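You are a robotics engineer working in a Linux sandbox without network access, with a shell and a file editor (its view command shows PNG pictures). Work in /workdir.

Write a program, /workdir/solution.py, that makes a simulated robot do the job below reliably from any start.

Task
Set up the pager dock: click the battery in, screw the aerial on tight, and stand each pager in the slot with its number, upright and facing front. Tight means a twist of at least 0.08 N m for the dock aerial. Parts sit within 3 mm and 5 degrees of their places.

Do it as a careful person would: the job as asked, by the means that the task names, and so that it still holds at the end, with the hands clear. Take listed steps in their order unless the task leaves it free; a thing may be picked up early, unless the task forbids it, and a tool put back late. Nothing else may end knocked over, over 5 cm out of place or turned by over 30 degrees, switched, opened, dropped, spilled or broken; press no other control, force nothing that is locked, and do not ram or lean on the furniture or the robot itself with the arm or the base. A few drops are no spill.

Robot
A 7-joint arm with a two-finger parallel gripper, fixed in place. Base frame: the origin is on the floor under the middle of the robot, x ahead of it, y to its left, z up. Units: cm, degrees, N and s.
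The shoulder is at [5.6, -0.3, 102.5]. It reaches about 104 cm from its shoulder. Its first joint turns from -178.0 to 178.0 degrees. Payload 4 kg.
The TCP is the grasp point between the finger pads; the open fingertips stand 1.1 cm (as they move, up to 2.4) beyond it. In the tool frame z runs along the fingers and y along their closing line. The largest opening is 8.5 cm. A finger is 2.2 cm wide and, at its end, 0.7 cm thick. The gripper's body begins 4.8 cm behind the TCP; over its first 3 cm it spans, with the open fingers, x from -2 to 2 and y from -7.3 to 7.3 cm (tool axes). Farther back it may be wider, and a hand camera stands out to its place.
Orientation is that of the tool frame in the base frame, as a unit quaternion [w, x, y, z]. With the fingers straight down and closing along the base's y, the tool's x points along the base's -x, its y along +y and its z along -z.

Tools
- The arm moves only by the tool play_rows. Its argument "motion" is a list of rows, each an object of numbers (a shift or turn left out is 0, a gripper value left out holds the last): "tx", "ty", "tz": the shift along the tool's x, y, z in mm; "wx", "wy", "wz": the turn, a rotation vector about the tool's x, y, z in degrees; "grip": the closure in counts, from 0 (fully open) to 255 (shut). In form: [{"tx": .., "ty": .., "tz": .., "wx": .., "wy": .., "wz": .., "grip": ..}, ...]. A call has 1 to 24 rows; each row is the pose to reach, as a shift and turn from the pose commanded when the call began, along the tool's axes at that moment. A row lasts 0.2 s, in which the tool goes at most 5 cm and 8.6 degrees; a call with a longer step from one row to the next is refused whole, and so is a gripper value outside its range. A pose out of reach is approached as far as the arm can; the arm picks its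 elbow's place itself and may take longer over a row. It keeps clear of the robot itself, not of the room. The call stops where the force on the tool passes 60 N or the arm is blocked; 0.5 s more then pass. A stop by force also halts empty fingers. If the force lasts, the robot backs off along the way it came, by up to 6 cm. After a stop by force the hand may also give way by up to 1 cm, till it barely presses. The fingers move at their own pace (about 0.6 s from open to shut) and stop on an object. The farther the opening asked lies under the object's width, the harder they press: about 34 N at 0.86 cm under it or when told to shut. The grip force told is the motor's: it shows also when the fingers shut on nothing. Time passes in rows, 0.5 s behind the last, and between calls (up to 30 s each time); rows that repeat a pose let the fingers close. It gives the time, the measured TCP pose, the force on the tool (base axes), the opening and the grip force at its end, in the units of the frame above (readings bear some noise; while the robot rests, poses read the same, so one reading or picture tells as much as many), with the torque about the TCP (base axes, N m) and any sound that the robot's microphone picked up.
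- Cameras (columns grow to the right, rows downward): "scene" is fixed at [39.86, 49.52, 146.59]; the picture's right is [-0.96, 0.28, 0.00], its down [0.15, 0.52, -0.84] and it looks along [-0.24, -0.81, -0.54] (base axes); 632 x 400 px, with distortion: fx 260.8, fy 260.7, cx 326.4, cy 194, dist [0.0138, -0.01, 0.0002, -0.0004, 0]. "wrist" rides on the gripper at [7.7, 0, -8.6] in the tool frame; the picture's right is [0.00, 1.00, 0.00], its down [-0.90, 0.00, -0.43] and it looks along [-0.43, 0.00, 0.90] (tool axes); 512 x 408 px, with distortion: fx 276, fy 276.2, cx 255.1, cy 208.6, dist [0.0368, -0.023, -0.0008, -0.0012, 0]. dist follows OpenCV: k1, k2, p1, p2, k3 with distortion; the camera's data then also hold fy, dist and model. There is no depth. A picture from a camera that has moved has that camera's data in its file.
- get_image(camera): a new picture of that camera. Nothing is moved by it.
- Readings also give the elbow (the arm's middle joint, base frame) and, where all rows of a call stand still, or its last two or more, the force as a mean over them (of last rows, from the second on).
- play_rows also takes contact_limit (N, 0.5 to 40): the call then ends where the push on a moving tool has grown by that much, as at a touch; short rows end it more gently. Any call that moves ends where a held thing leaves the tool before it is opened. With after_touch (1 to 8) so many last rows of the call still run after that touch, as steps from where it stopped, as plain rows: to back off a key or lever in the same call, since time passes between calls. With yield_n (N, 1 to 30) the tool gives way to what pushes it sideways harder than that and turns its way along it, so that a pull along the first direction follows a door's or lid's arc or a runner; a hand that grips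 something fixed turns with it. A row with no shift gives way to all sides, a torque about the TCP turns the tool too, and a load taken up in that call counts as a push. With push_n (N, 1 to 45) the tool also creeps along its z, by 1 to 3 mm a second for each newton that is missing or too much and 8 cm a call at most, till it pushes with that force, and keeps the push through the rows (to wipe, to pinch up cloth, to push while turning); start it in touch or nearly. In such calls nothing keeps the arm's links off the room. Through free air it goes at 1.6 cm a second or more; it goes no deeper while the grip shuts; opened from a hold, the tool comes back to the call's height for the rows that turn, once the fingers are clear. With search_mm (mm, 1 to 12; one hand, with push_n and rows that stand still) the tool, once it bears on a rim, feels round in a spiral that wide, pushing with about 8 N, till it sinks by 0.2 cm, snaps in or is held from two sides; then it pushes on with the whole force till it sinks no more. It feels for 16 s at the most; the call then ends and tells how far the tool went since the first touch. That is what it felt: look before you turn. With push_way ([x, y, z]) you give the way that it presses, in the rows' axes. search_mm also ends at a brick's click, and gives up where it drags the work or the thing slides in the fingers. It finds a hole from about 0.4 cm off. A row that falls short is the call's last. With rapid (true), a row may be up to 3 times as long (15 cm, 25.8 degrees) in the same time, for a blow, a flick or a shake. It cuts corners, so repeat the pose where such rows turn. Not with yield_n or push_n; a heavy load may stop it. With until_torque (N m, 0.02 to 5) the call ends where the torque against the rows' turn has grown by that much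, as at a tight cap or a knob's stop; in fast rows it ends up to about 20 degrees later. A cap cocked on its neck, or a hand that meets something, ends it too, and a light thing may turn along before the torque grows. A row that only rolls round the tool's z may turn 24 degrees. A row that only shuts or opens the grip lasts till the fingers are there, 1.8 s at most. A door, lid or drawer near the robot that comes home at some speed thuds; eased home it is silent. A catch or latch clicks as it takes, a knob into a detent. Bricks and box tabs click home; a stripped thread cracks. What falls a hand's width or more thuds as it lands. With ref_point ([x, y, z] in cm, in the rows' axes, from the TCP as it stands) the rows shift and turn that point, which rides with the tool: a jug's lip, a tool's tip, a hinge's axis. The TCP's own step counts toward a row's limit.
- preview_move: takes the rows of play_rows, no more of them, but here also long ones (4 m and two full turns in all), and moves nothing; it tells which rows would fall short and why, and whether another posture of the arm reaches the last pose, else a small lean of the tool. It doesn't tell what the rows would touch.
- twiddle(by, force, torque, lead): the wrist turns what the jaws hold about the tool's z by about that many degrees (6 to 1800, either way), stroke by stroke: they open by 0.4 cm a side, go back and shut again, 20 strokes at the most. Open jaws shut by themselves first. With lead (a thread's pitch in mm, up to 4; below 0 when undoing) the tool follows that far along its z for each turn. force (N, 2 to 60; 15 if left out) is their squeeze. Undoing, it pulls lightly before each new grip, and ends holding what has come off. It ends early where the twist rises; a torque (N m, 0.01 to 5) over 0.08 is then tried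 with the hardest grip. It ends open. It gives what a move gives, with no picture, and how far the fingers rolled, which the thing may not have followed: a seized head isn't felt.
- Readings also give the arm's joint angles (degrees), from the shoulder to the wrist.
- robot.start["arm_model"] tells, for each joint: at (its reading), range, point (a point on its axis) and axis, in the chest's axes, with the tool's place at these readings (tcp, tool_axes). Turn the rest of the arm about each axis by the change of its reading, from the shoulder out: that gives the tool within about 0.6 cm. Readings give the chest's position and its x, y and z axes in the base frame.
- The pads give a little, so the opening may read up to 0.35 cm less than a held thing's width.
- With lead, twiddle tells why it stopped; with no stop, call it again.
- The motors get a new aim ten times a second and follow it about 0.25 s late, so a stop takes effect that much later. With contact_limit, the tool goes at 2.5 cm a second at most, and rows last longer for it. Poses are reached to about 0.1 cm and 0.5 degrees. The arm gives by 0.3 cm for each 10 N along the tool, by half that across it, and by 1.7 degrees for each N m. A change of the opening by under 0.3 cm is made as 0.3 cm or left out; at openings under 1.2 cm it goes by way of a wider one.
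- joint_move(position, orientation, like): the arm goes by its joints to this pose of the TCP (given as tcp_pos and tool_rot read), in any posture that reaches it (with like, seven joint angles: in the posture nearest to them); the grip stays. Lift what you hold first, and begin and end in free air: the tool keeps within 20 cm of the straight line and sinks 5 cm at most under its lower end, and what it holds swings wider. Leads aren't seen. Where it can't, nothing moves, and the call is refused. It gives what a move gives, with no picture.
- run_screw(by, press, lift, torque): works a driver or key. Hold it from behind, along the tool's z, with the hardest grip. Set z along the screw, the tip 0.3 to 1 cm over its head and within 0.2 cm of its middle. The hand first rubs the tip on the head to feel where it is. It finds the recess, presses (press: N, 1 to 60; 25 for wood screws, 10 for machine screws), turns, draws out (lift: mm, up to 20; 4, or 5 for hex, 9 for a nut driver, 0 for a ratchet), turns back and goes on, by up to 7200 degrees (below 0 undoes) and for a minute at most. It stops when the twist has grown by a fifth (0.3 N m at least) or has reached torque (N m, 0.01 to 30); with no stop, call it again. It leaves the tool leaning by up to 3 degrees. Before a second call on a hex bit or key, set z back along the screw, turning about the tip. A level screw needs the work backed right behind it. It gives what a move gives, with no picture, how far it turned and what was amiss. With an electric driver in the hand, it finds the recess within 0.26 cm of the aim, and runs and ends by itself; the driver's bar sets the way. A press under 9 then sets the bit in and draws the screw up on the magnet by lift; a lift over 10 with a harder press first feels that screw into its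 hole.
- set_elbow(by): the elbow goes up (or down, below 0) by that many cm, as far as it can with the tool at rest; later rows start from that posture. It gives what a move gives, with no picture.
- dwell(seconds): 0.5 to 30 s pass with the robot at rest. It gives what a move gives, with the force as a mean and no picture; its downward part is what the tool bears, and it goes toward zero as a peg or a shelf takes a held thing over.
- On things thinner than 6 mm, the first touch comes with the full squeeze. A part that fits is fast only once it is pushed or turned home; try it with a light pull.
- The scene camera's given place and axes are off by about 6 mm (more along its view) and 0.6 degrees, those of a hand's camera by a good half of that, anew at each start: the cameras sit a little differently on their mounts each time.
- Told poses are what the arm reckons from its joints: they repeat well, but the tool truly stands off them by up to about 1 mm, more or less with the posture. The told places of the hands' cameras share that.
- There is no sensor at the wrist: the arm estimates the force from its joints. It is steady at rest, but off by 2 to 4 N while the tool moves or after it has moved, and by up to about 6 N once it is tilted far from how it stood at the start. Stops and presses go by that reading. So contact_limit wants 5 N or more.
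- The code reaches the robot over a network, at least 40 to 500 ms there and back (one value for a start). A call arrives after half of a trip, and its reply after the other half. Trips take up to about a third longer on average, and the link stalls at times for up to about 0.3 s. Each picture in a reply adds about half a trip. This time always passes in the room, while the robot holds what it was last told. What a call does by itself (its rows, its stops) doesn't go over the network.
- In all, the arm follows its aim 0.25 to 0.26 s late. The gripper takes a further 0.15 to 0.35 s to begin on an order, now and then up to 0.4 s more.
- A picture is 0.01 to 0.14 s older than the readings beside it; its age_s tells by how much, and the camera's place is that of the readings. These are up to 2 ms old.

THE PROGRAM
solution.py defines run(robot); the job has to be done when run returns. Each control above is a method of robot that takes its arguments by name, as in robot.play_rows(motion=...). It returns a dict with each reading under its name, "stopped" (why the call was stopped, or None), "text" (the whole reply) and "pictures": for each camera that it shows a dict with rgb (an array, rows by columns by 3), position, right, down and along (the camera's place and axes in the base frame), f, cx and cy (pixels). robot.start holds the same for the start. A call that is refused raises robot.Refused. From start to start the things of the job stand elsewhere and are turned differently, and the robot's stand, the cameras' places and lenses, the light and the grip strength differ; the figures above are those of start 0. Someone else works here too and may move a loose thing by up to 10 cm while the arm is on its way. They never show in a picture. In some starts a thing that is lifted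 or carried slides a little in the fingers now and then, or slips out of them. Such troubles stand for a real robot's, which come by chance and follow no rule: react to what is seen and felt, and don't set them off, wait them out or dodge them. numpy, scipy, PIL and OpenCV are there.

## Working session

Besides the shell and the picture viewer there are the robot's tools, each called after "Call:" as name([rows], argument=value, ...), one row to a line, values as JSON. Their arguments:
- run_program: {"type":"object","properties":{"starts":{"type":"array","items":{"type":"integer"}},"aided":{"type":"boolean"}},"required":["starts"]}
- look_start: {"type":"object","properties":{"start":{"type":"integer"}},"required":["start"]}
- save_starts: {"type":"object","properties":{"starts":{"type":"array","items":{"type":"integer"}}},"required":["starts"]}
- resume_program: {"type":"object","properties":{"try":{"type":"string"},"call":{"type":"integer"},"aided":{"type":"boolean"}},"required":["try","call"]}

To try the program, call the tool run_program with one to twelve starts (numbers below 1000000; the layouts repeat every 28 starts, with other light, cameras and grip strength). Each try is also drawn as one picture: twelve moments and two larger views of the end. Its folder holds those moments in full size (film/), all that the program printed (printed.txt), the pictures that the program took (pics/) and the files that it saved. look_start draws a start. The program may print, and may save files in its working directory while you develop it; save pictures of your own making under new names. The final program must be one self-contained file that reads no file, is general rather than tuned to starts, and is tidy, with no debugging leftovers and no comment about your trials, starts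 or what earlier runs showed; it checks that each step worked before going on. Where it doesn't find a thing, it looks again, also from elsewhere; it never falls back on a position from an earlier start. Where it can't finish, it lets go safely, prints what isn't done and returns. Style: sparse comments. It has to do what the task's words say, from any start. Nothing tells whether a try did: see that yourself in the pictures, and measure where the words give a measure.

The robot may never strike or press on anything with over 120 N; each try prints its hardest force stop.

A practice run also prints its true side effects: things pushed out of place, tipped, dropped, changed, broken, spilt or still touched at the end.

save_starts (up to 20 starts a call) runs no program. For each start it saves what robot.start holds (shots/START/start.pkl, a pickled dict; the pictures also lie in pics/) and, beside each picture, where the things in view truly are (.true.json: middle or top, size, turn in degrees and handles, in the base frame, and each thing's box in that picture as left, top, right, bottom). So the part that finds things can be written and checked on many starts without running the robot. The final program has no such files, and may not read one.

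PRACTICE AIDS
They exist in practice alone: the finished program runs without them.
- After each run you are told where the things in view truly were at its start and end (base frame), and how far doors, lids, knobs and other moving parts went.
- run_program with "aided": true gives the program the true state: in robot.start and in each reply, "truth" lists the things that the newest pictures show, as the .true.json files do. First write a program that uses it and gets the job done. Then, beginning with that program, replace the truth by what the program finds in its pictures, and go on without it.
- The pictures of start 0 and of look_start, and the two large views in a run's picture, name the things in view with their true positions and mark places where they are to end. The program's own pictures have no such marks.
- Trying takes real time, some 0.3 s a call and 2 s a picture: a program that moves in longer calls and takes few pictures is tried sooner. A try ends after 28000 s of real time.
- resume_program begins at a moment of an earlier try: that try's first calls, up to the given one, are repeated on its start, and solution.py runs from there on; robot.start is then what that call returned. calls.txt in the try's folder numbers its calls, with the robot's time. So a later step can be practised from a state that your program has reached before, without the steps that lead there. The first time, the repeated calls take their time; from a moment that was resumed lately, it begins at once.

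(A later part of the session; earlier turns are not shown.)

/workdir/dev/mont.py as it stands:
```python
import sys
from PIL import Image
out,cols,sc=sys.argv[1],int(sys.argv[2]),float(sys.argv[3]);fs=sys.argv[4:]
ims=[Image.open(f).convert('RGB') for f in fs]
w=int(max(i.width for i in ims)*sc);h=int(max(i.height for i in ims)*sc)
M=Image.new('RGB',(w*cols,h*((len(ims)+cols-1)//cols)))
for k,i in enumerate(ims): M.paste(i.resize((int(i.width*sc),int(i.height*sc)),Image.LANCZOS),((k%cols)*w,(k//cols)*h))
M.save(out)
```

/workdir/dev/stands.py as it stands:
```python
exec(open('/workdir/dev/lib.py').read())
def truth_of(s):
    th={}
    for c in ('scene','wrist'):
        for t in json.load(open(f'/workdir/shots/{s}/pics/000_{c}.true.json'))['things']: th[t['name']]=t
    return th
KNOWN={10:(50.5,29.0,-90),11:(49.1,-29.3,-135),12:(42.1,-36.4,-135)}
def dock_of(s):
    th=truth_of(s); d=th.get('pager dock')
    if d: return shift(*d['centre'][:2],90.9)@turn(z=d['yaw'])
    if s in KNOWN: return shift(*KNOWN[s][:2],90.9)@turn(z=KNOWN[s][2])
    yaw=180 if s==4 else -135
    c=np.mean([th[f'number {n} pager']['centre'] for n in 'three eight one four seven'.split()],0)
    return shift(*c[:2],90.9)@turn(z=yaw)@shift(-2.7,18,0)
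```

```bash
cd /workdir && cat dev/lib.py dev/show.py dev/tail.py dev/mk.sh dev/plan_all.py; ls runs; ls runs/016_start25 | head -30; ls runs/016_start25/pics | wc -l
```

```text
import pickle,glob,sys,time
from PIL import Image
for f in sorted(glob.glob('/workdir/src/[a-z]_*.py')): exec(compile(open(f).read(),f,'exec'))
def reading_pose(l):
    q=l['tool_rot']; return pose(Rotation.from_quat(q[1:]+q[:1]).as_matrix(),l['tcp_pos'])
NOM=pose(Rotation.from_matrix([[0,-.9033,-.429],[1,0,0],[0,-.429,.9033]]).as_matrix(),(7.7,0,-8.7))
def load(run):
    d=pickle.load(open(f'/workdir/runs/{run}/shots.pkl','rb'))
    st,S=d if isinstance(d,tuple) else (None,d[7:17])
    V=[];tr={}
    for tag,cam,r,l in S:
        if cam!='wrist': continue
        T=View(r['pictures'][cam]).told@inv(NOM); w=l['width']
        v=View(r['pictures'][cam],blockers=placed(T,[(B,h+.25) for B,h in finger_boxes(w)+knuckle_boxes(w)+HAND_BODY[:1]])); v.tool=T; v.tag=tag; v.width=w; V.append(v)
        for t in r.get('truth',[]): tr[t['name']]=t
    return st,V,tr
def draw(view,items,sc=2,gam=.7):
    im=cv2.resize((255*(view.rgb/255.)**gam).astype(np.uint8),None,fx=sc,fy=sc,interpolation=cv2.INTER_CUBIC)
    for uv,col in items:
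        for p in uv: cv2.circle(im,tuple(np.round(((p+.5)*sc-.5)*4).astype(int)),3,col,-1,cv2.LINE_AA,2)
    return im
def save(ims,name='/tmp/a.png',cols=2):
    h=max(i.shape[0] for i in ims);w=max(i.shape[1] for i in ims)
    M=np.zeros((h*((len(ims)+cols-1)//cols),w*cols,3),np.uint8)
    for k,i in enumerate(ims): M[(k//cols)*h:(k//cols)*h+i.shape[0],(k%cols)*w:(k%cols)*w+i.shape[1]]=i
    Image.fromarray(M).save(name)
RUNS=['005_start8','006_start1','006_start2','006_start7','006_start14','006_start15']
NUM=dict(one=1,two=2,three=3,four=4,five=5,six=6,seven=7,eight=8)
def calibrated():
    cal=pickle.load(open('/workdir/dev/cal2.pkl','rb'))
    for k,run in enumerate(RUNS):
        st,V,tr=load(run)
        for w in V: w.cam=w.told@nudge(cal[k][4:])
        yield run,st,V,tr,90.9+cal[k][2]
import os,json
def log_of(run):
    d=glob.glob(f'/workdir/runs/{run}*')[0] if not os.path.isdir(f'/workdir/runs/{run}') else f'/workdir/runs/{run}'
    st,L=pickle.load(open(d+'/log.pkl','rb'))
    for c,p in st['pictures'].items(): p['rgb']=np.array(Image.open(f'{d}/pics/000_{c}.png').convert('RGB'))
    fs=sorted(f for f in glob.glob(d+'/pics/*.png') if '/000_' not in f); k=0
    for n,a,r,stack,state in L:
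        for c,p in r.get('pictures',{}).items():
            p['file']=fs[k]; p['rgb']=np.array(Image.open(fs[k]).convert('RGB')); k+=1
    return st,L
def views_of(run,final=True):
    st,L=log_of(run); V=[]
    S=[e for e in L if e[0]=='get_image' and 'wrist' in e[2].get('pictures',{})]
    for n,a,r,stack,s in S:
        p=r['pictures']['wrist']; v=View(p,(S[-1][4] if final else s)['mount']); v.tool=v.told@inv(s['lens']); w=s['width']
        v.blockers=placed(v.tool,[(B,h+.25) for B,h in finger_boxes(w)+knuckle_boxes(w)+HAND_BODY[:1]])
        v.state,v.stack,v.file,v.truth=s,stack,p['file'],{t['name']:t for t in r.get('truth',[])}; V.append(v)
    return V
class Replay:
    class Refused(Exception): pass
    class End(BaseException): pass
    def __init__(s,run): s.start,s.L=log_of(run); s.k=0
    def __getattr__(s,n):
        def f(**k):
            if s.k>=len(s.L) or s.L[s.k][0]!=n: raise s.End(f'call {s.k+1}: {n}')
            r=s.L[s.k][2]; s.k+=1
            if 'refused' in r: raise s.Refused(r['refused'])
            return r
        return f
def clutter_map(w,sc=6):
    ax=np.arange(-45,45,1/sc); ay=np.arange(35,-30,-1/sc)
    X=apply(w.dock,np.stack([*np.meshgrid(ax,ay),np.zeros((len(ay),len(ax)))],-1))-w.corner
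    H=(w.clutter==0).sum(2)[np.round(X[...,0]).astype(int).clip(0,139),np.round(X[...,1]).astype(int).clip(0,139)]
    im=cv2.applyColorMap(np.uint8(np.clip(H*9,0,255)),cv2.COLORMAP_TURBO)[...,::-1].copy()
    f=lambda X:np.int32((apply(inv(w.dock),X)[:,:2]*[1,-1]+[45,35])*sc)
    for B,h in w.boxes(): cv2.polylines(im,[cv2.convexHull(f(skin([(B,h)],50)))],True,(255,255,255))
    return im
def survey_world(run):
    V=views_of(run); sv=[v for v in V if 'survey' in v.stack]; s=[v for v in V if 'survey' not in v.stack]; s=(s[0] if s else V[-1]).state
    sw=[v for v in sv if 'sweep' in v.stack]
    w=World(0); w.dock,w.table=s['dock'],s['table']
    for p in w.parts: p.T=s['parts'][p.name]
    return w,sv,list(zip(sw[::2],sw[1::2]))
exec(open('/workdir/dev/lib.py').read())
st,L=log_of(sys.argv[1]); a,b=(int(x) for x in sys.argv[2:4]) if len(sys.argv)>3 else (1,9999)
D=None
for e in L:
    if e[4] and e[4]['dock'] is not None: D=e[4]['dock']
for k,(n,arg,r,stack,s) in enumerate(L,1):
    if not a<=k<=b: continue
    if 'refused' in r: print(k,n,'REFUSED',r['refused'][:100]); continue
    tag='/'.join(stack[1:][-3:])
    if 'tcp_pos' in r:
        T=inv(D)@reading_pose(r); opt={x:y for x,y in arg.items() if x not in('motion','position','orientation','like')}
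        extra=[l[:60] for l in r['text'].split('\n') if l.startswith(('heard','stopped','row'))]
        print(k,f"{r['t']:.0f}s",tag,n[:5],len(arg.get('motion',[])),*opt.values(),'p',*np.round(T[:3,3],2),'F',*np.round(np.array(r['wrist_force'])@D[:3,:3],1),'Mz',r['torque'][2],'w',r['width'],*(['q',*np.int32(r['joint angles'])] if len(sys.argv)>4 else []),*extra)
    elif n=='preview_move':
        if r.get('would fall short'): print(k,'preview',r['text'][:150])
    else: print(k,tag,os.path.basename(next(iter(r['pictures'].values()))['file']))

# ---- dev recorder
import pickle as _p, sys as _s, time as _t, traceback as _tb
class _Rec:
    def __init__(s,r): s._r=r; s.start=r.start; s.Refused=r.Refused; s.log=[]
    def __getattr__(s,n):
        def f(**k):
            st=[x.name for x in _tb.extract_stack()[:-1]]; st=st[len(st)-st[::-1].index('run'):] if 'run' in st else st[-4:]
            try: r=getattr(s._r,n)(**k)
            except s.Refused as e: s.log.append((n,k,{'refused':str(e)},st,None)); raise
            c=dict(r); c['pictures']={a:{x:y for x,y in p.items() if x!='rgb'} for a,p in r.get('pictures',{}).items()}
            j=_JOB[0] if _JOB else None
            state=j and n=='get_image' and dict(mount=j.arm.mount,lens=j.arm.lens,dock=j.world.dock,table=j.world.table,held=j.held and j.held.name,hold=j.hold,width=j.arm.width,parts={p.name:p.T for p in j.world.parts})
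            s.log.append((n,k,c,st,state)); return r
        return f
def log(*a): LOG.append(f'{len(_JOB[0].arm.robot.log)} '+' '.join(str(x) for x in a))
np.set_printoptions(suppress=True,linewidth=200)
_JOB=[]; _init=Job.__init__
def _i(s,r): _init(s,r); _JOB.append(s)
Job.__init__=_i
_run=run
def run(robot):
    r=_Rec(robot); t=_t.process_time()
    try: _run(r)
    except Exception: print(_tb.format_exc()[-600:])
    finally:
        st=dict(robot.start); st['pictures']={a:{x:y for x,y in p.items() if x!='rgb'} for a,p in st['pictures'].items()}
        _p.dump((st,r.log),open('log.pkl','wb')); print('cpu',round(_t.process_time()-t)); open('log.txt','w').write('\n'.join(LOG)+'\n')
#!/bin/sh
cd /workdir; cat src/[a-z]_*.py "$@" > solution.py; python -m py_compile solution.py && rm -rf __pycache__
exec(open('/workdir/dev/stands.py').read())
if not os.path.exists('/workdir/dev/clutter.pkl'):
    w,sv,pairs=survey_world('014_start25'); P=np.concatenate([standing_points(a,b,w.table,w.boxes()) for a,b in pairs])
    pickle.dump(apply(inv(w.dock),P[box_distance(P,w.boxes())>1.2]),open('/workdir/dev/clutter.pkl','wb'))
CL=pickle.load(open('/workdir/dev/clutter.pkl','rb'))
def true_world(s,rng=None):
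    th=truth_of(s); st=pickle.load(open(f'/workdir/shots/{s}/start.pkl','rb')); w=World(0); w.dock=dock_of(s); w.table=90.9
    for n,k in NUM.items():
        t=th.get(f'number {n} pager')
        if t: w.pagers[k].T=shift(*t['centre'][:2],91.65)@turn(z=t['yaw'])
    t=th.get('dock battery'); w.battery.T=shift(*t['centre'][:2],92.0)@turn(z=t['yaw']) if t else w.dock@shift(16,8,1.1)
    t=th.get('dock aerial')
    if t is None: w.aerial.T=w.dock@shift(-21,-4,0)
    elif t['tilt']<30: w.aerial.T=shift(*t['centre'][:2],90.9)
    else: w.aerial.T=shift(*t['centre'][:2],90.9)@turn(z=t['yaw'] if rng is None else rng.uniform(0,360))@shift(y=-3.5)@AERIAL_LYING
    w.map_clutter(apply(w.dock,CL)); w.top=cv2.convexHull(np.float32(skin(w.boxes(),20)[:,:2]))[:,0]
    return w,Planner(w,Kinematics(st))
def lean(T): return int(round(np.degrees(np.arccos(np.clip(-T[2,2],-1,1)))))
def solve(w,pl,p):
    out=''
    for k in range(5):
        try: g,S,fin=pl.next_move(p)
        except Trouble as e: out+=' !!'+str(e)[:12]; p.T=w.dock@p.seats[0]; return out
        if fin: S=w.dock@S
        out+=f"{lean(p.T@g.G)}>{lean(S@g.G)}"+('' if fin else '@%d,%d '%tuple(apply(inv(w.dock),S[:3,3])[:2])); p.T=S
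        if fin: return out
    return out+' !!loop'
if __name__=='__main__':
  for s in [int(x) for x in sys.argv[1:]] or range(28):
    t=time.time(); w,pl=true_world(s%28,np.random.default_rng(s)); o=[]
    for p in [w.battery,w.aerial]+[w.pagers[n] for n in (4,8,3,7,2,6,1,5)]:
        if p.T is not None: o.append(p.name[-1 if 'pager' in p.name else 0]+':'+solve(w,pl,p))
        if p is w.aerial: q=pl.stroke(p); o.append(f'S{len(q)}/{lean(q[0])}')
    print(s,' '.join(o),f'{time.time()-t:.0f}s',flush=True)
002_start1
004_start8
005_start8
006_start1
006_start10
006_start14
006_start15
006_start2
006_start7
007_start10
007_start11
008_start0
008_start12
009_start0
010_start25
011_start25
012_start25
013_start25
014_start25
015_start25
016_start25
calls.txt
film
film.png
log.pkl
log.txt
pics
printed.txt
solution.py
502
```

```bash
cd /workdir && sed -i "s|fs=sorted(f for f in glob.glob(d+'/pics/\*.png') if '/000_' not in f)|fs=sorted((f for f in glob.glob(d+'/pics/*.png') if '/000_' not in f),key=lambda f:int(os.path.basename(f).split('_')[0]))|" dev/lib.py && cat runs/016_start25/log.txt | cut -c1-130 | head -230
```

```text
29 move battery True [[0.0, 0.0, -1.0], [0.0, 0.0, 1.8]]
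35 sight [-0.09 -0.1  -0.08] 0.67
37 sight [ 0.03 -0.03  0.31] 0.53
37 TROUBLE the battery isn't where it was
46 move battery True [[0.0, 0.0, -1.0], [0.0, 0.0, 2.1]]
50 sight [-0.07 -0.02  0.51] 0.85
52 sight [-0.01 -0.01 -0.16] 0.78
56 hold [-0.15 -0.02 -0.2   0.05 -0.49 -0.01] 0.97
59 hold [ 0.01 -0.01  0.01 -0.09  0.36 -0.23] 1.0
61 hold [ 0.01 -0.    0.01 -0.14 -0.32 -0.12] 1.0
64 touch (0, 0) 0.48
65 in -0.19
70 dock [ 0.04  0.03 -0.06] 0.65
70 seat [ 0.01  0.01 -0.15  0.12 -0.52 -0.  ] 1.0
70 move aerial True [[0.1, -0.2, -1.0], [-0.2, 0.3, 2.9]]
75 sight [-0.07 -0.09  0.  ] 0.89
77 sight [-0.02 -0.03  0.  ] 0.6
81 hold [-0.01  0.02 -0.02 -0.07 -0.06 -0.  ] 0.84
83 TROUBLE no way to the place for the aerial
105 move aerial True [[0.1, -0.2, -1.0], [-0.2, 0.3, 2.9]]
110 sight [-0.03 -0.02  0.  ] 0.98
112 sight [ 0.   -0.02  0.  ] 0.57
116 hold [ 0.    0.01 -0.02 -0.19 -0.1   0.  ] 0.97
118 TROUBLE no way to the place for the aerial
142 move aerial True [[0.1, -0.2, -1.0], [-0.2, 0.3, 2.9]]
147 sight [ 0.   -0.06  0.  ] 1.0
149 sight [0.   0.01 0.  ] 0.65
153 hold [-0.03  0.01 -0.03 -0.07 -0.08 -0.  ] 0.96
155 TROUBLE no way to the place for the aerial
179 move aerial True [[0.0, -0.5, -0.9], [0.0, 0.6, 3.0]]
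183 sight [ 0.01 -0.12  0.  ] 1.0
185 sight [-0.05 -0.01  0.  ] 0.58
189 hold [-0.04  0.12  0.15  0.08  0.26 -0.01] 0.94
193 hold [ 0.    0.    0.12  0.34 -0.02  0.01] 1.0
195 hold [ 0.01  0.01  0.19  0.48 -0.09  0.01] 1.0
197 touch (0, 0) 0.56
199 hold [0.   0.02 0.03 0.84 0.07 0.02] 0.97
202 touch (0, 0) 0.55
204 hold [ 0.02 -0.01 -0.03  0.39 -0.2  -0.02] 0.97
207 touch (0, 0.13) 0.54
209 hold [-0.01  0.02 -0.04  0.22  0.04  0.  ] 1.0
212 touch (0, -0.13) 0.49
214 hold [-0.01 -0.03 -0.1   0.15  0.06  0.04] 1.0
217 touch (0.12, 0) 0.41
219 hold [ 0.    0.   -0.01 -0.03  0.05 -0.  ] 1.0
222 touch (-0.12, 0) 0.41
224 hold [-0.    0.    0.01  0.04 -0.17 -0.  ] 1.0
227 touch (0, 0.26) 0.78
229 hold [-0.    0.   -0.05  0.03  0.   -0.  ] 0.97
232 touch (0, -0.26) 0.34
234 hold [-0.   -0.02  0.02 -0.05 -0.04 -0.  ] 0.96
236 touch (0.15, 0.15) 0.75
238 hold [ 0.01  0.01 -0.01  0.06  0.   -0.  ] 0.97
241 touch (-0.15, -0.15) 0.72
243 hold [-0.   -0.    0.02 -0.01  0.07  0.  ] 0.97
245 touch (0.15, -0.15) 0.38
247 hold [ 0.01  0.01  0.02  0.02 -0.17  0.  ] 1.0
250 touch (-0.15, 0.15) 0.77
251 TROUBLE the aerial doesn't go into its place
265 move aerial True [[0.3, -0.0, -1.0], [-0.3, 0.0, 2.9]]
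269 sight [-0.01  0.03  0.  ] 0.78
271 sight [-0.  0.  0.] 0.69
275 hold [ 0.02 -0.04  0.01  0.06  0.04 -0.  ] 1.0
279 hold [-0.   -0.01 -0.    0.01 -0.07  0.  ] 1.0
282 hold [-1.01  0.01  1.13  0.02 -0.69  0.  ] 0.67
285 hold [ -0.74  -0.03   1.01  -0.05 -14.85   0.02] 0.8
285 TROUBLE the aerial has slid too far in the fingers
302 move aerial True [[0.1, -0.2, -1.0], [-0.2, 0.3, 2.9]]
308 sight [ 0.   -0.01  0.  ] 1.0
310 sight [-0.   -0.01  0.  ] 0.64
314 hold [-0.02  0.01 -0.03 -0.21 -0.14 -0.  ] 0.98
319 hold [-0.   -0.    0.01  0.15  0.08  0.  ] 1.0
322 hold [ -0.81   1.38   1.95 -14.98  -8.57  -0.01] 0.89
322 TROUBLE the aerial has slid too far in the fingers
347 move aerial True [[0.3, -0.0, -1.0], [-0.3, 0.0, 2.9]]
352 sight [-0.02  0.05  0.  ] 0.75
354 sight [ 0.02 -0.02  0.  ] 0.68
358 hold [-0.   -0.02  0.    0.03  0.06 -0.  ] 1.0
362 hold [-0.01 -0.    0.    0.01  0.15 -0.  ] 1.0
364 hold [ -1.56  -0.     1.9   -0.02 -18.12   0.05] 0.82
364 TROUBLE the aerial has slid too far in the fingers
379 move pager 4 True [[0.0, -0.5, -0.9], [0.0, 2.0, 1.9]]
383 sight [-0.01 -0.09 -0.15] 0.76
385 sight [-0.02  0.03  0.12] 0.71
389 hold [ 0.02 -0.15 -0.04 -0.56  0.04 -0.08] 0.77
392 hold [ 0.   -0.52 -0.09 -0.6   0.01  0.29] 0.7
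394 hold [ 0.01 -0.02 -0.01 -0.04 -0.07  0.1 ] 0.71
396 touch (0, 0) 1.42
397 in -0.01
402 dock [ 0.03 -0.15 -0.56] 0.81
402 seat [ 0.04  0.04 -0.08 -0.43  0.09  0.  ] 0.78
402 move pager 8 True [[0.0, -0.4, -0.9], [0.0, 3.4, 1.9]]
405 sight [ 0.03 -0.06 -0.18] 0.76
407 sight [-0.    0.05  0.02] 0.71
411 hold [ 0.05 -0.22 -0.03 -0.68  0.08 -0.25] 0.75
415 hold [-0.   -0.04 -0.03  0.04  0.05 -0.09] 0.79
418 hold [-0.    0.02  0.01  0.05 -0.03  0.09] 0.74
420 touch (0, 0) -0.19
420 in -0.19
426 dock [ 0.01  0.   -0.01] 0.82
426 seat [-0.03  0.04 -0.07 -0.6   0.11  0.  ] 0.72
426 move pager 3 True [[0.0, -0.5, -0.9], [0.0, 3.5, 1.9]]
430 sight [ 0.03 -0.05  0.03] 0.73
432 sight [ 0.02 -0.02 -0.09] 0.72
436 hold [-0.01 -0.22 -0.05 -0.63  0.15 -0.21] 0.81
450 TROUBLE no way to the place for the pager 3
464 move pager 3 True [[0.0, -0.5, -0.9], [0.0, 3.5, 1.9]]
469 sight [ 0.02 -0.05 -0.23] 0.72
471 sight [ 0.01 -0.02  0.02] 0.71
475 hold [-0.05 -0.24 -0.05 -0.73  0.22 -0.14] 0.77
489 TROUBLE no way to the place for the pager 3
503 move pager 3 True [[0.0, -0.5, -0.9], [0.0, 3.5, 1.9]]
508 sight [ 0.03 -0.09 -0.19] 0.72
510 sight [0.02 0.02 0.06] 0.72
514 hold [-0.02 -0.23 -0.06 -0.64  0.11  0.03] 0.79
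528 TROUBLE no way to the place for the pager 3
542 move pager 3 True [[0.0, -0.5, -0.9], [0.0, 3.5, 1.9]]
547 sight [ 0.01 -0.11 -0.15] 0.73
549 sight [-0.    0.05  0.07] 0.71
553 hold [-0.01 -0.22 -0.08 -0.55 -0.01  0.22] 0.84
567 TROUBLE no way to the place for the pager 3
581 move pager 3 True [[0.0, -0.5, -0.9], [0.0, 3.5, 1.9]]
586 sight [ 0.02 -0.07 -0.18] 0.72
588 sight [ 0.03 -0.03  0.11] 0.72
592 hold [-0.04 -0.19 -0.06 -0.49 -0.09  0.05] 0.78
598 TROUBLE the arm was stopped on its way
667 move pager 7 True [[0.0, -0.6, -0.8], [0.0, 2.1, 1.9]]
674 sight [ 0.06 -0.2  -0.07] 0.73
676 sight [ 0.   -0.01  0.02] 0.72
680 hold [ 0.02 -0.11  0.01 -0.52 -0.01  0.03] 0.77
684 hold [ 0.01 -0.02 -0.02  0.12  0.03  0.05] 0.7
686 hold [-0.   -0.02 -0.   -0.03 -0.01 -0.13] 0.77
688 touch (0, 0) -0.18
688 in -0.18
694 dock [ 0.    0.   -0.04] 0.87
694 seat [-0.01  0.04 -0.1  -0.45  0.21  0.  ] 0.77
694 move pager 2 False [[0.0, 0.3, -1.0], [0.0, -2.8, 1.9]]
698 sight [ 0.15 -0.03 -0.04] 0.86
700 sight [ 0.02  0.03 -0.08] 0.86
704 hold [-0.   -0.06  0.    0.48 -0.01  0.02] 0.79
708 hold [ 0.    0.   -0.02  0.52  0.05 -0.02] 0.78
712 hold [ 0.    0.    0.02  0.27  0.05 -0.03] 0.81
712 TROUBLE something is in the way of the pager 2
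728 move pager 2 False [[0.0, 0.3, -1.0], [0.0, -2.8, 1.9]]
733 sight [ 0.04  0.01 -0.13] 0.87
735 sight [-0.03  0.01  0.07] 0.86
739 hold [ 0.01 -0.03 -0.03  0.05 -0.06  0.04] 0.83
743 hold [ 0.    0.01 -0.18 -2.16  0.05  0.03] 0.81
747 hold [-0.    0.    0.02  0.88 -0.02 -0.05] 0.79
747 TROUBLE something is in the way of the pager 2
763 move pager 2 False [[0.0, 0.3, -1.0], [0.0, -2.8, 1.9]]
768 sight [ 0.01  0.02 -0.14] 0.86
770 sight [0.01 0.01 0.22] 0.87
774 hold [ 0.   -0.09 -0.01  0.21 -0.1   0.17] 0.83
778 hold [ 0.   -0.    0.    0.15 -0.02 -0.05] 0.82
782 hold [ 0.    0.    0.02  0.73  0.08 -0.02] 0.82
782 TROUBLE something is in the way of the pager 2
798 move pager 2 False [[0.0, 0.3, -1.0], [0.0, -2.8, 1.9]]
803 sight [0.02 0.03 0.08] 0.86
805 sight [ 0.02 -0.02 -0.05] 0.86
809 hold [-0.01 -0.04 -0.02  0.16 -0.05 -0.  ] 0.84
813 hold [-0.    0.   -0.    0.19  0.09 -0.  ] 0.82
817 hold [-0.    0.    0.02  0.39  0.1  -0.03] 0.84
817 TROUBLE something is in the way of the pager 2
833 move pager 2 False [[0.0, 0.3, -1.0], [0.0, -2.8, 1.9]]
838 sight [ 0.05  0.02 -0.03] 0.86
840 sight [-0.   -0.02  0.14] 0.87
844 hold [-0.02 -0.04 -0.04  0.67 -0.11 -0.1 ] 0.83
848 hold [-0.   -0.    0.   -0.04  0.08  0.02] 0.83
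852 hold [-0.    0.    0.03  0.16  0.05  0.  ] 0.83
852 TROUBLE something is in the way of the pager 2
868 move pager 2 False [[0.0, 0.3, -1.0], [0.0, -2.8, 1.9]]
873 sight [ 0.03 -0.01 -0.01] 0.86
875 sight [0.   0.01 0.15] 0.86
879 hold [-0.01 -0.05 -0.01  0.22 -0.1   0.03] 0.85
883 hold [ 0.    0.   -0.01  0.22  0.06 -0.03] 0.81
887 hold [-0.   -0.    0.02  0.22  0.07  0.04] 0.8
887 TROUBLE something is in the way of the pager 2
903 move pager 2 False [[0.0, 0.3, -1.0], [0.0, -2.8, 1.9]]
908 sight [ 0.03  0.02 -0.08] 0.86
910 sight [ 0.01 -0.01  0.02] 0.86
914 hold [ 0.01 -0.03 -0.02  0.42 -0.05  0.26] 0.79
918 hold [ 0.    0.   -0.    0.15  0.06  0.  ] 0.81
922 hold [ 0.01 -0.    0.03  0.79  0.1   0.01] 0.8
922 TROUBLE something is in the way of the pager 2
938 move pager 6 False [[0.0, 0.0, -1.0], [0.0, 0.0, 1.7]]
943 sight [ 0.07 -0.   -0.17] 0.7
945 sight [0.01 0.03 0.02] 0.74
949 hold [ 0.03 -0.11 -0.07 -1.16 -0.03  0.01] 0.76
953 hold [-0.    0.    0.    0.03 -0.09 -0.09] 0.77
957 hold [ 0.   -0.    0.01  0.57 -0.12  0.02] 0.79
957 TROUBLE something is in the way of the pager 6
973 move pager 6 False [[0.0, 0.0, -1.0], [0.0, 0.0, 1.7]]
978 sight [ 0.03  0.   -0.04] 0.7
980 sight [-0.02 -0.01  0.08] 0.74
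984 hold [-0.01 -0.07 -0.04 -1.01  0.02 -0.14] 0.76
988 hold [ 0.    0.    0.01  0.16 -0.25 -0.04] 0.77
992 hold [ 0.01 -0.03  0.04  4.56  0.1   0.19] 0.76
992 TROUBLE something is in the way of the pager 6
1008 move pager 6 False [[0.0, 0.0, -1.0], [0.0, 0.0, 1.7]]
1013 sight [ 0.02  0.02 -0.01] 0.7
1015 sight [0.01 0.02 0.08] 0.75
1019 hold [ 0.04 -0.09 -0.05 -1.1   0.01 -0.27] 0.75
1023 hold [ 0.01 -0.   -0.   -0.01 -0.07  0.09] 0.76
1027 hold [ 0.   -0.01 -0.    1.07 -0.03  0.02] 0.76
1027 TROUBLE something is in the way of the pager 6
1043 move pager 6 False [[0.0, 0.0, -1.0], [0.0, 0.0, 1.7]]
1048 sight [ 0.   -0.01  0.06] 0.7
1050 sight [0.   0.01 0.17] 0.73
1054 hold [ 0.03 -0.1  -0.06 -0.98  0.07 -0.17] 0.76
1058 hold [ 0.    0.01  0.01  0.15 -0.11 -0.01] 0.77
1062 hold [ 0.   -0.02  0.03  2.4  -0.14  0.13] 0.76
1062 TROUBLE something is in the way of the pager 6
1078 move pager 6 False [[0.0, 0.0, -1.0], [0.0, 0.0, 1.7]]
1083 sight [ 0.05 -0.03  0.08] 0.7
1085 sight [-0.01  0.05 -0.06] 0.74
1089 hold [-0.02 -0.13 -0.07 -1.11  0.05  0.04] 0.77
1093 hold [ 0.    0.01  0.01  0.1  -0.08 -0.05] 0.76
1097 hold [ 0.   -0.01  0.01  1.78 -0.17  0.07] 0.77
1097 TROUBLE something is in the way of the pager 6
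1113 move pager 6 False [[0.0, 0.0, -1.0], [0.0, 0.0, 1.7]]
1118 sight [ 0.04 -0.01  0.09] 0.7
1120 sight [-0.01  0.01 -0.  ] 0.75
1124 hold [-0.   -0.11 -0.07 -1.13  0.04  0.02] 0.75
1128 hold [ 0.    0.03  0.03  0.34 -0.09 -0.  ] 0.76
1132 hold [ 0.   -0.02  0.01  1.96 -0.11  0.05] 0.75
1132 TROUBLE something is in the way of the pager 6
1148 move pager 6 False [[0.0, 0.0, -1.0], [0.0, 0.0, 1.7]]
1153 sight [ 0.04 -0.01  0.06] 0.7
1155 sight [-0.01  0.01  0.07] 0.76
```

```bash
cd /workdir && python dev/show.py 016 694 714 q | cut -c1-220; echo; python dev/show.py 016 186 216 q | cut -c1-200
```

```text
694 height_in_seat/look_at/look 751_wrist.png
696 1026s travel/follow/glide play_ 11 p -14.92 -6.42 9.59 F -0.3 -1.8 -0.5 Mz 0.03 w 5.97 q 126 -22 132 96 30 58 -49
697 1027s reach_for/travel/follow set_e 0 12 p -14.96 -6.39 9.6 F -0.2 -1.2 -0.1 Mz 0.0 w 5.97 q 134 -20 144 96 24 56 -43
698 pick/sight/look 755_wrist.png
699 1032s come_down/lower/glide play_ 20 8 p -14.8 -6.41 4.8 F 0.2 -3.7 1.3 Mz 0.17 w 5.97 q 135 -23 146 101 27 49 -47
700 pick/sight/look 757_wrist.png
701 1035s come_down/lower/glide play_ 9 8 p -14.76 -6.33 2.6 F -0.8 -2.1 2.9 Mz 0.23 w 5.97 q 136 -25 147 103 29 45 -49
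702 1036s fetch/pick/grip play_ 1 p -14.75 -6.35 2.59 F -0.5 -2.3 2.6 Mz 0.19 w 4.49 q 136 -25 147 103 29 45 -49
703 1038s pick/rise/glide play_ 4 p -14.8 -6.38 6.12 F -1.0 -2.4 0.4 Mz -0.17 w 4.49 q 134 -22 144 99 26 51 -46
704 pick/check_hold/look 761_wrist.png
706 1043s travel/follow/glide play_ 18 p -16.88 -20.2 5.61 F -0.2 -1.8 -0.3 Mz 0.14 w 4.49 q 145 -14 140 111 28 57 -94
707 1044s carry/travel/follow set_e 0 12 p -16.88 -20.21 5.61 F -0.1 -1.8 -0.4 Mz 0.15 w 4.49 q 145 -14 140 111 28 57 -94
708 carry/check_hold/look 765_wrist.png
709 1046s line_up/settle/glide play_ 2 p -17.05 -20.19 4.08 F 0.1 -2.5 8.3 Mz 0.17 w 4.49 q 146 -16 140 112 30 55 -98
710 1046s line_up/settle/glide play_ 1 p -17.1 -20.19 4.08 F 0.0 -2.1 15.0 Mz 0.08 w 4.49 q 146 -16 140 112 30 55 -97
711 1047s put_down/lower/glide play_ 8 7 p -17.1 -20.2 4.11 F -0.0 -2.3 0.9 Mz 0.02 w 4.49 q 145 -16 140 112 29 55 -97 stopped in row 2: the force on the tool changed by as much a
712 put_down/check_hold/look 769_wrist.png
714 1052s travel/follow/glide play_ 20 p -14.82 -6.45 6.36 F 0.2 -2.0 -0.5 Mz 0.1 w 4.49 q 130 -23 138 99 28 53 -48

186 282s come_down/lower/glide play_ 9 8 p -20.46 -3.67 2.96 F -0.1 -2.1 -0.3 Mz 0.23 w 3.76 q 9 35 15 85 24 59 -98
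187 284s fetch/pick/grip play_ 1 p -20.45 -3.68 2.95 F -0.4 -2.1 0.4 Mz 0.21 w 2.15 q 9 36 16 85 24 60 -98
188 285s pick/rise/glide play_ 4 p -20.5 -3.72 6.45 F 1.2 -3.3 -0.7 Mz 0.12 w 2.15 q 9 33 16 82 23 64 -96
189 pick/check_hold/look 222_wrist.png
191 291s travel/follow/glide play_ 24 p 3.63 6.8 25.5 F 1.5 -2.6 -0.2 Mz 0.19 w 2.15 q -35 14 10 75 -1 59 -3
192 294s travel/follow/glide play_ 10 p 5.46 7.45 8.66 F -0.2 -4.7 0.9 Mz 0.0 w 2.15 q -40 21 8 98 -8 30 7
193 carry/check_hold/look 226_wrist.png
194 295s line_up/settle/glide play_ 3 p 5.4 7.45 6.57 F 0.5 -4.8 1.6 Mz 0.21 w 2.15 q -40 23 7 100 -8 27 8
195 insert/check_hold/look 229_wrist.png
196 296s line_up/settle/glide play_ 1 p 5.39 7.45 6.41 F -0.4 -3.8 1.8 Mz 0.25 w 2.15 q -40 22 7 101 -9 25 8
197 298s insert/lower/glide play_ 9 7 p 5.41 7.4 5.99 F 1.5 -4.3 2.3 Mz 0.27 w 2.15 q -41 23 7 101 -9 24 8 stopped in row 7: the force on the tool changed by as much a
198 299s insert/rise/glide play_ 1 p 5.41 7.48 6.6 F 0.9 -3.2 2.1 Mz 0.1 w 2.15 q -41 22 7 101 -9 25 8
199 insert/check_hold/look 233_wrist.png
200 300s line_up/settle/glide play_ 1 p 5.4 7.29 6.12 F 3.1 -1.5 0.8 Mz 0.4 w 2.15 q -40 22 7 102 -9 24 8
201 301s line_up/settle/glide play_ 1 p 5.5 7.41 6.35 F 2.6 -1.5 0.3 Mz 0.22 w 2.15 q -41 22 6 102 -9 23 9
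202 303s insert/lower/glide play_ 9 7 p 5.41 7.34 5.95 F 2.1 -2.0 2.4 Mz 0.33 w 2.15 q -41 22 6 102 -9 23 9 stopped in row 6: the force on the tool changed by as much a
203 305s insert/rise/glide play_ 1 p 5.38 7.39 6.12 F 1.4 -3.0 2.1 Mz 0.09 w 2.15 q -41 22 7 102 -9 23 9
204 insert/check_hold/look 238_wrist.png
205 306s line_up/settle/glide play_ 1 p 5.5 7.54 6.59 F 0.8 -3.9 2.5 Mz 0.04 w 2.15 q -41 22 7 101 -9 23 8
206 307s line_up/settle/glide play_ 1 p 5.41 7.48 6.36 F 1.2 -3.2 2.3 Mz 0.18 w 2.15 q -40 22 7 102 -9 23 8
207 309s insert/lower/glide play_ 9 7 p 5.4 7.37 5.97 F -0.2 -5.7 2.9 Mz 0.17 w 2.15 q -41 22 6 102 -9 22 9 stopped in row 7: the force on the tool changed by as much a
208 310s insert/rise/glide play_ 1 p 5.46 7.45 6.32 F -0.5 -4.4 0.7 Mz -0.01 w 2.15 q -41 22 6 102 -9 23 9
209 insert/check_hold/look 243_wrist.png
210 311s line_up/settle/glide play_ 1 p 5.43 7.39 6.48 F 1.0 -3.1 0.7 Mz 0.13 w 2.15 q -40 22 7 102 -9 22 9
211 312s line_up/settle/glide play_ 1 p 5.45 7.18 6.31 F 0.5 -3.5 1.0 Mz 0.11 w 2.15 q -41 22 7 103 -9 22 8
212 314s insert/lower/glide play_ 9 7 p 5.47 7.27 5.96 F 0.3 -1.8 2.8 Mz 0.21 w 2.15 q -41 22 7 103 -9 21 9 stopped in row 9: the force on the tool changed by as much a
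213 315s insert/rise/glide play_ 1 p 5.47 7.35 6.55 F -0.5 -2.1 2.8 Mz -0.18 w 2.15 q -41 22 6 103 -9 22 9
214 insert/check_hold/look 249_wrist.png
215 316s line_up/settle/glide play_ 1 p 5.43 7.28 6.36 F -0.3 -2.8 -0.1 Mz 0.11 w 2.15 q -40 22 7 102 -8 22 8
216 317s line_up/settle/glide play_ 1 p 5.55 7.32 6.54 F -0.1 -2.8 -0.3 Mz 0.04 w 2.15 q -41 22 7 102 -9 22 9
```

```bash
cd /workdir && python dev/mont.py /tmp/a.png 2 1 runs/016_start25/pics/765_wrist.png runs/016_start25/pics/229_wrist.png runs/016_start25/pics/238_wrist.png runs/016_start25/pics/249_wrist.png; python dev/show.py 016 592 668 q | cut -c1-200 | head -50; cat runs/016_start25/printed.txt | tail -20
```

```text
592 pick/check_hold/look 645_wrist.png
593 preview would fall short: row 1 (row 1: joint 1, 6 at its end (1 is at the shoulder); short by 7.1 cm and 0.0 degrees; another posture of the arm reaches the 
594 867s travel/follow/glide play_ 8 p -13.93 -15.09 9.13 F -1.6 -2.8 -1.5 Mz 0.05 w 4.52 q -175 -52 -108 68 141 -117 -160
595 868s carry/travel/follow set_e 0 12 p -13.94 -15.09 9.09 F -1.5 -3.0 -1.7 Mz 0.04 w 4.52 q -175 -52 -108 68 141 -117 -160
596 868s travel/follow/glide play_ 11 p -13.97 -15.22 10.04 F -0.9 0.4 -0.6 Mz -0.14 w 4.52 q -175 -50 -110 68 142 -117 -161
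597 869s carry/travel/follow set_e 0 12 p -13.96 -15.22 10.02 F -0.7 0.1 -0.9 Mz -0.16 w 4.52 q -175 -50 -110 68 142 -117 -161
598 870s travel/follow/glide play_ 15 p -14.0 -15.4 10.85 F -1.1 -2.8 0.2 Mz -0.04 w 3.4 q -175 -49 -110 67 143 -117 -162 stopped in row 2: the held thing left the tool; the commande
599 872s withdraw/rise/glide play_ 6 p -14.0 -15.45 11.71 F 0.5 -2.5 0.2 Mz -0.16 w 0.0 q -175 -48 -112 67 144 -117 -163
600 873s withdraw/grip play_ 1 p -13.98 -15.49 11.67 F 0.5 -3.0 0.0 Mz -0.06 w 8.51 q -175 -48 -112 67 144 -117 -163
602 876s travel/follow/glide play_ 12 p -13.95 -24.29 17.09 F -0.8 -3.3 0.8 Mz 0.07 w 8.51 q -111 -55 -43 114 132 -82 -155
603 search/look_at/look 657_wrist.png
605 879s travel/follow/glide play_ 9 p -9.76 -23.73 16.78 F -0.1 -3.1 2.9 Mz 0.01 w 8.51 q -123 -48 -36 122 125 -90 -168
606 search/look_at/look 660_wrist.png
607 preview would fall short: row 2, 3 (row 2: joint 6, 7 at its end (1 is at the shoulder); short by 10.3 cm and 33.0 degrees; another posture of the arm reaches
608 881s travel/follow/glide play_ 1 p -9.78 -23.74 16.78 F -0.3 -3.1 2.7 Mz 0.0 w 8.51 q -123 -48 -36 122 125 -90 -168
609 891s travel/swing/swing_to joint 0 p -24.8 -21.63 14.63 F 1.8 0.2 -2.1 Mz 0.1 w 8.51 q 20 30 -2 77 32 98 -131
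610 892s travel/follow/glide play_ 1 p -24.8 -21.63 14.73 F 1.9 -0.5 -1.9 Mz 0.0 w 8.51 q 20 30 -2 77 32 98 -131
611 search/look_at/look 665_wrist.png
613 895s travel/follow/glide play_ 9 p -30.98 -20.82 17.9 F -0.1 -2.5 -1.5 Mz 0.02 w 8.51 q 18 26 2 68 19 92 -154
614 search/look_at/look 668_wrist.png
616 898s travel/follow/glide play_ 11 p -31.0 -2.81 17.92 F 1.2 -1.3 0.9 Mz 0.09 w 8.51 q 3 43 5 37 17 99 -134
617 search/look_at/look 671_wrist.png
619 902s travel/follow/glide play_ 15 p -13.98 -20.88 17.94 F -0.2 -2.3 -0.6 Mz 0.1 w 8.51 q 9 6 5 96 20 80 -145
620 search/look_at/look 674_wrist.png
622 907s travel/follow/glide play_ 17 p -8.96 -7.7 16.65 F 1.7 -2.8 2.1 Mz 0.15 w 8.51 q -6 1 12 107 18 44 -37
623 search/look_at/look 677_wrist.png
625 911s travel/follow/glide play_ 15 p 9.05 -25.76 16.62 F 0.8 -3.6 1.6 Mz 0.14 w 8.51 q -14 -35 20 129 20 55 -19
626 search/look_at/look 680_wrist.png
628 915s travel/follow/glide play_ 11 p 9.04 -7.66 16.65 F -0.8 -3.7 1.4 Mz -0.04 w 8.51 q 1 -5 51 112 2 40 3
629 916s look_at/travel/follow set_e 0 12 p 9.05 -7.68 16.66 F -0.8 -3.7 1.4 Mz -0.04 w 8.51 q 1 -5 51 112 2 40 3
630 search/look_at/look 684_wrist.png
632 919s travel/follow/glide play_ 13 p 20.02 -25.69 16.62 F -0.2 -2.6 1.1 Mz -0.02 w 8.51 q -15 -37 42 124 21 55 5
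633 search/look_at/look 688_wrist.png
635 923s travel/follow/glide play_ 11 p 20.07 -7.67 16.7 F 1.0 -1.8 0.3 Mz 0.04 w 8.51 q 27 -16 86 108 11 43 11
636 924s look_at/travel/follow set_e 0 12 p 20.07 -7.7 16.68 F 0.2 -2.2 0.0 Mz 0.01 w 8.51 q 28 -4 99 108 -12 44 34
637 search/look_at/look 692_wrist.png
639 931s travel/follow/glide play_ 24 p -21.94 -22.04 14.15 F -0.2 -2.5 -1.2 Mz 0.04 w 8.51 q 66 80 132 102 -47 89 -20
640 933s travel/follow/glide play_ 8 p -34.76 -26.44 13.57 F 0.8 -4.4 0.8 Mz 0.33 w 8.51 q 66 79 121 74 -42 102 -56
641 935s look_at/travel/follow set_e 0 12 p -34.72 -26.43 13.58 F -0.5 -4.2 -1.8 Mz 0.26 w 8.51 q 71 62 93 74 -20 89 -75
642 search/look_at/look 697_wrist.png
644 938s travel/follow/glide play_ 11 p -34.76 -8.46 13.63 F 0.4 -2.8 -0.9 Mz 0.14 w 8.51 q 46 62 86 59 -22 84 -69
645 941s look_at/travel/follow set_e 0 12 p -34.74 -8.47 13.65 F 0.5 -3.5 -0.2 Mz 0.28 w 8.51 q 27 44 20 58 30 86 -101
646 search/look_at/look 701_wrist.png
648 945s travel/follow/glide play_ 15 p -17.71 -26.44 13.49 F 0.4 -3.7 -0.8 Mz 0.27 w 8.51 q 48 15 19 107 35 81 -126
649 search/look_at/look 704_wrist.png
651 949s travel/follow/glide play_ 11 p -17.75 -8.49 13.54 F -0.2 -3.3 0.7 Mz 0.21 w 8.51 q 27 25 25 94 37 67 -105
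652 search/look_at/look 707_wrist.png
654 954s travel/follow/glide play_ 20 p 11.15 -26.42 15.96 F -0.3 -2.1 0.5 Mz -0.08 w 8.51 q 18 -54 28 130 40 70 -98
655 search/look_at/look 710_wrist.png
657 957s travel/follow/glide play_ 12 p 11.21 -8.35 16.14 F -1.0 -2.4 0.7 Mz -0.11 w 8.51 q 44 -42 63 115 53 57 -94
pager 3 no way to the place for the pager 3
pager 3 the arm was stopped on its way
Not done: the arm was stopped on its way.
pager 2 something is in the way of the pager 2
pager 2 something is in the way of the pager 2
pager 2 something is in the way of the pager 2
pager 2 something is in the way of the pager 2
pager 2 something is in the way of the pager 2
pager 2 something is in the way of the pager 2
pager 2 something is in the way of the pager 2
Not done: something is in the way of the pager 2.
pager 6 something is in the way of the pager 6
pager 6 something is in the way of the pager 6
pager 6 something is in the way of the pager 6
pager 6 something is in the way of the pager 6
pager 6 something is in the way of the pager 6
pager 6 something is in the way of the pager 6
pager 6 something is in the way of the pager 6
Not done: something is in the way of the pager 6.
cpu 104
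```

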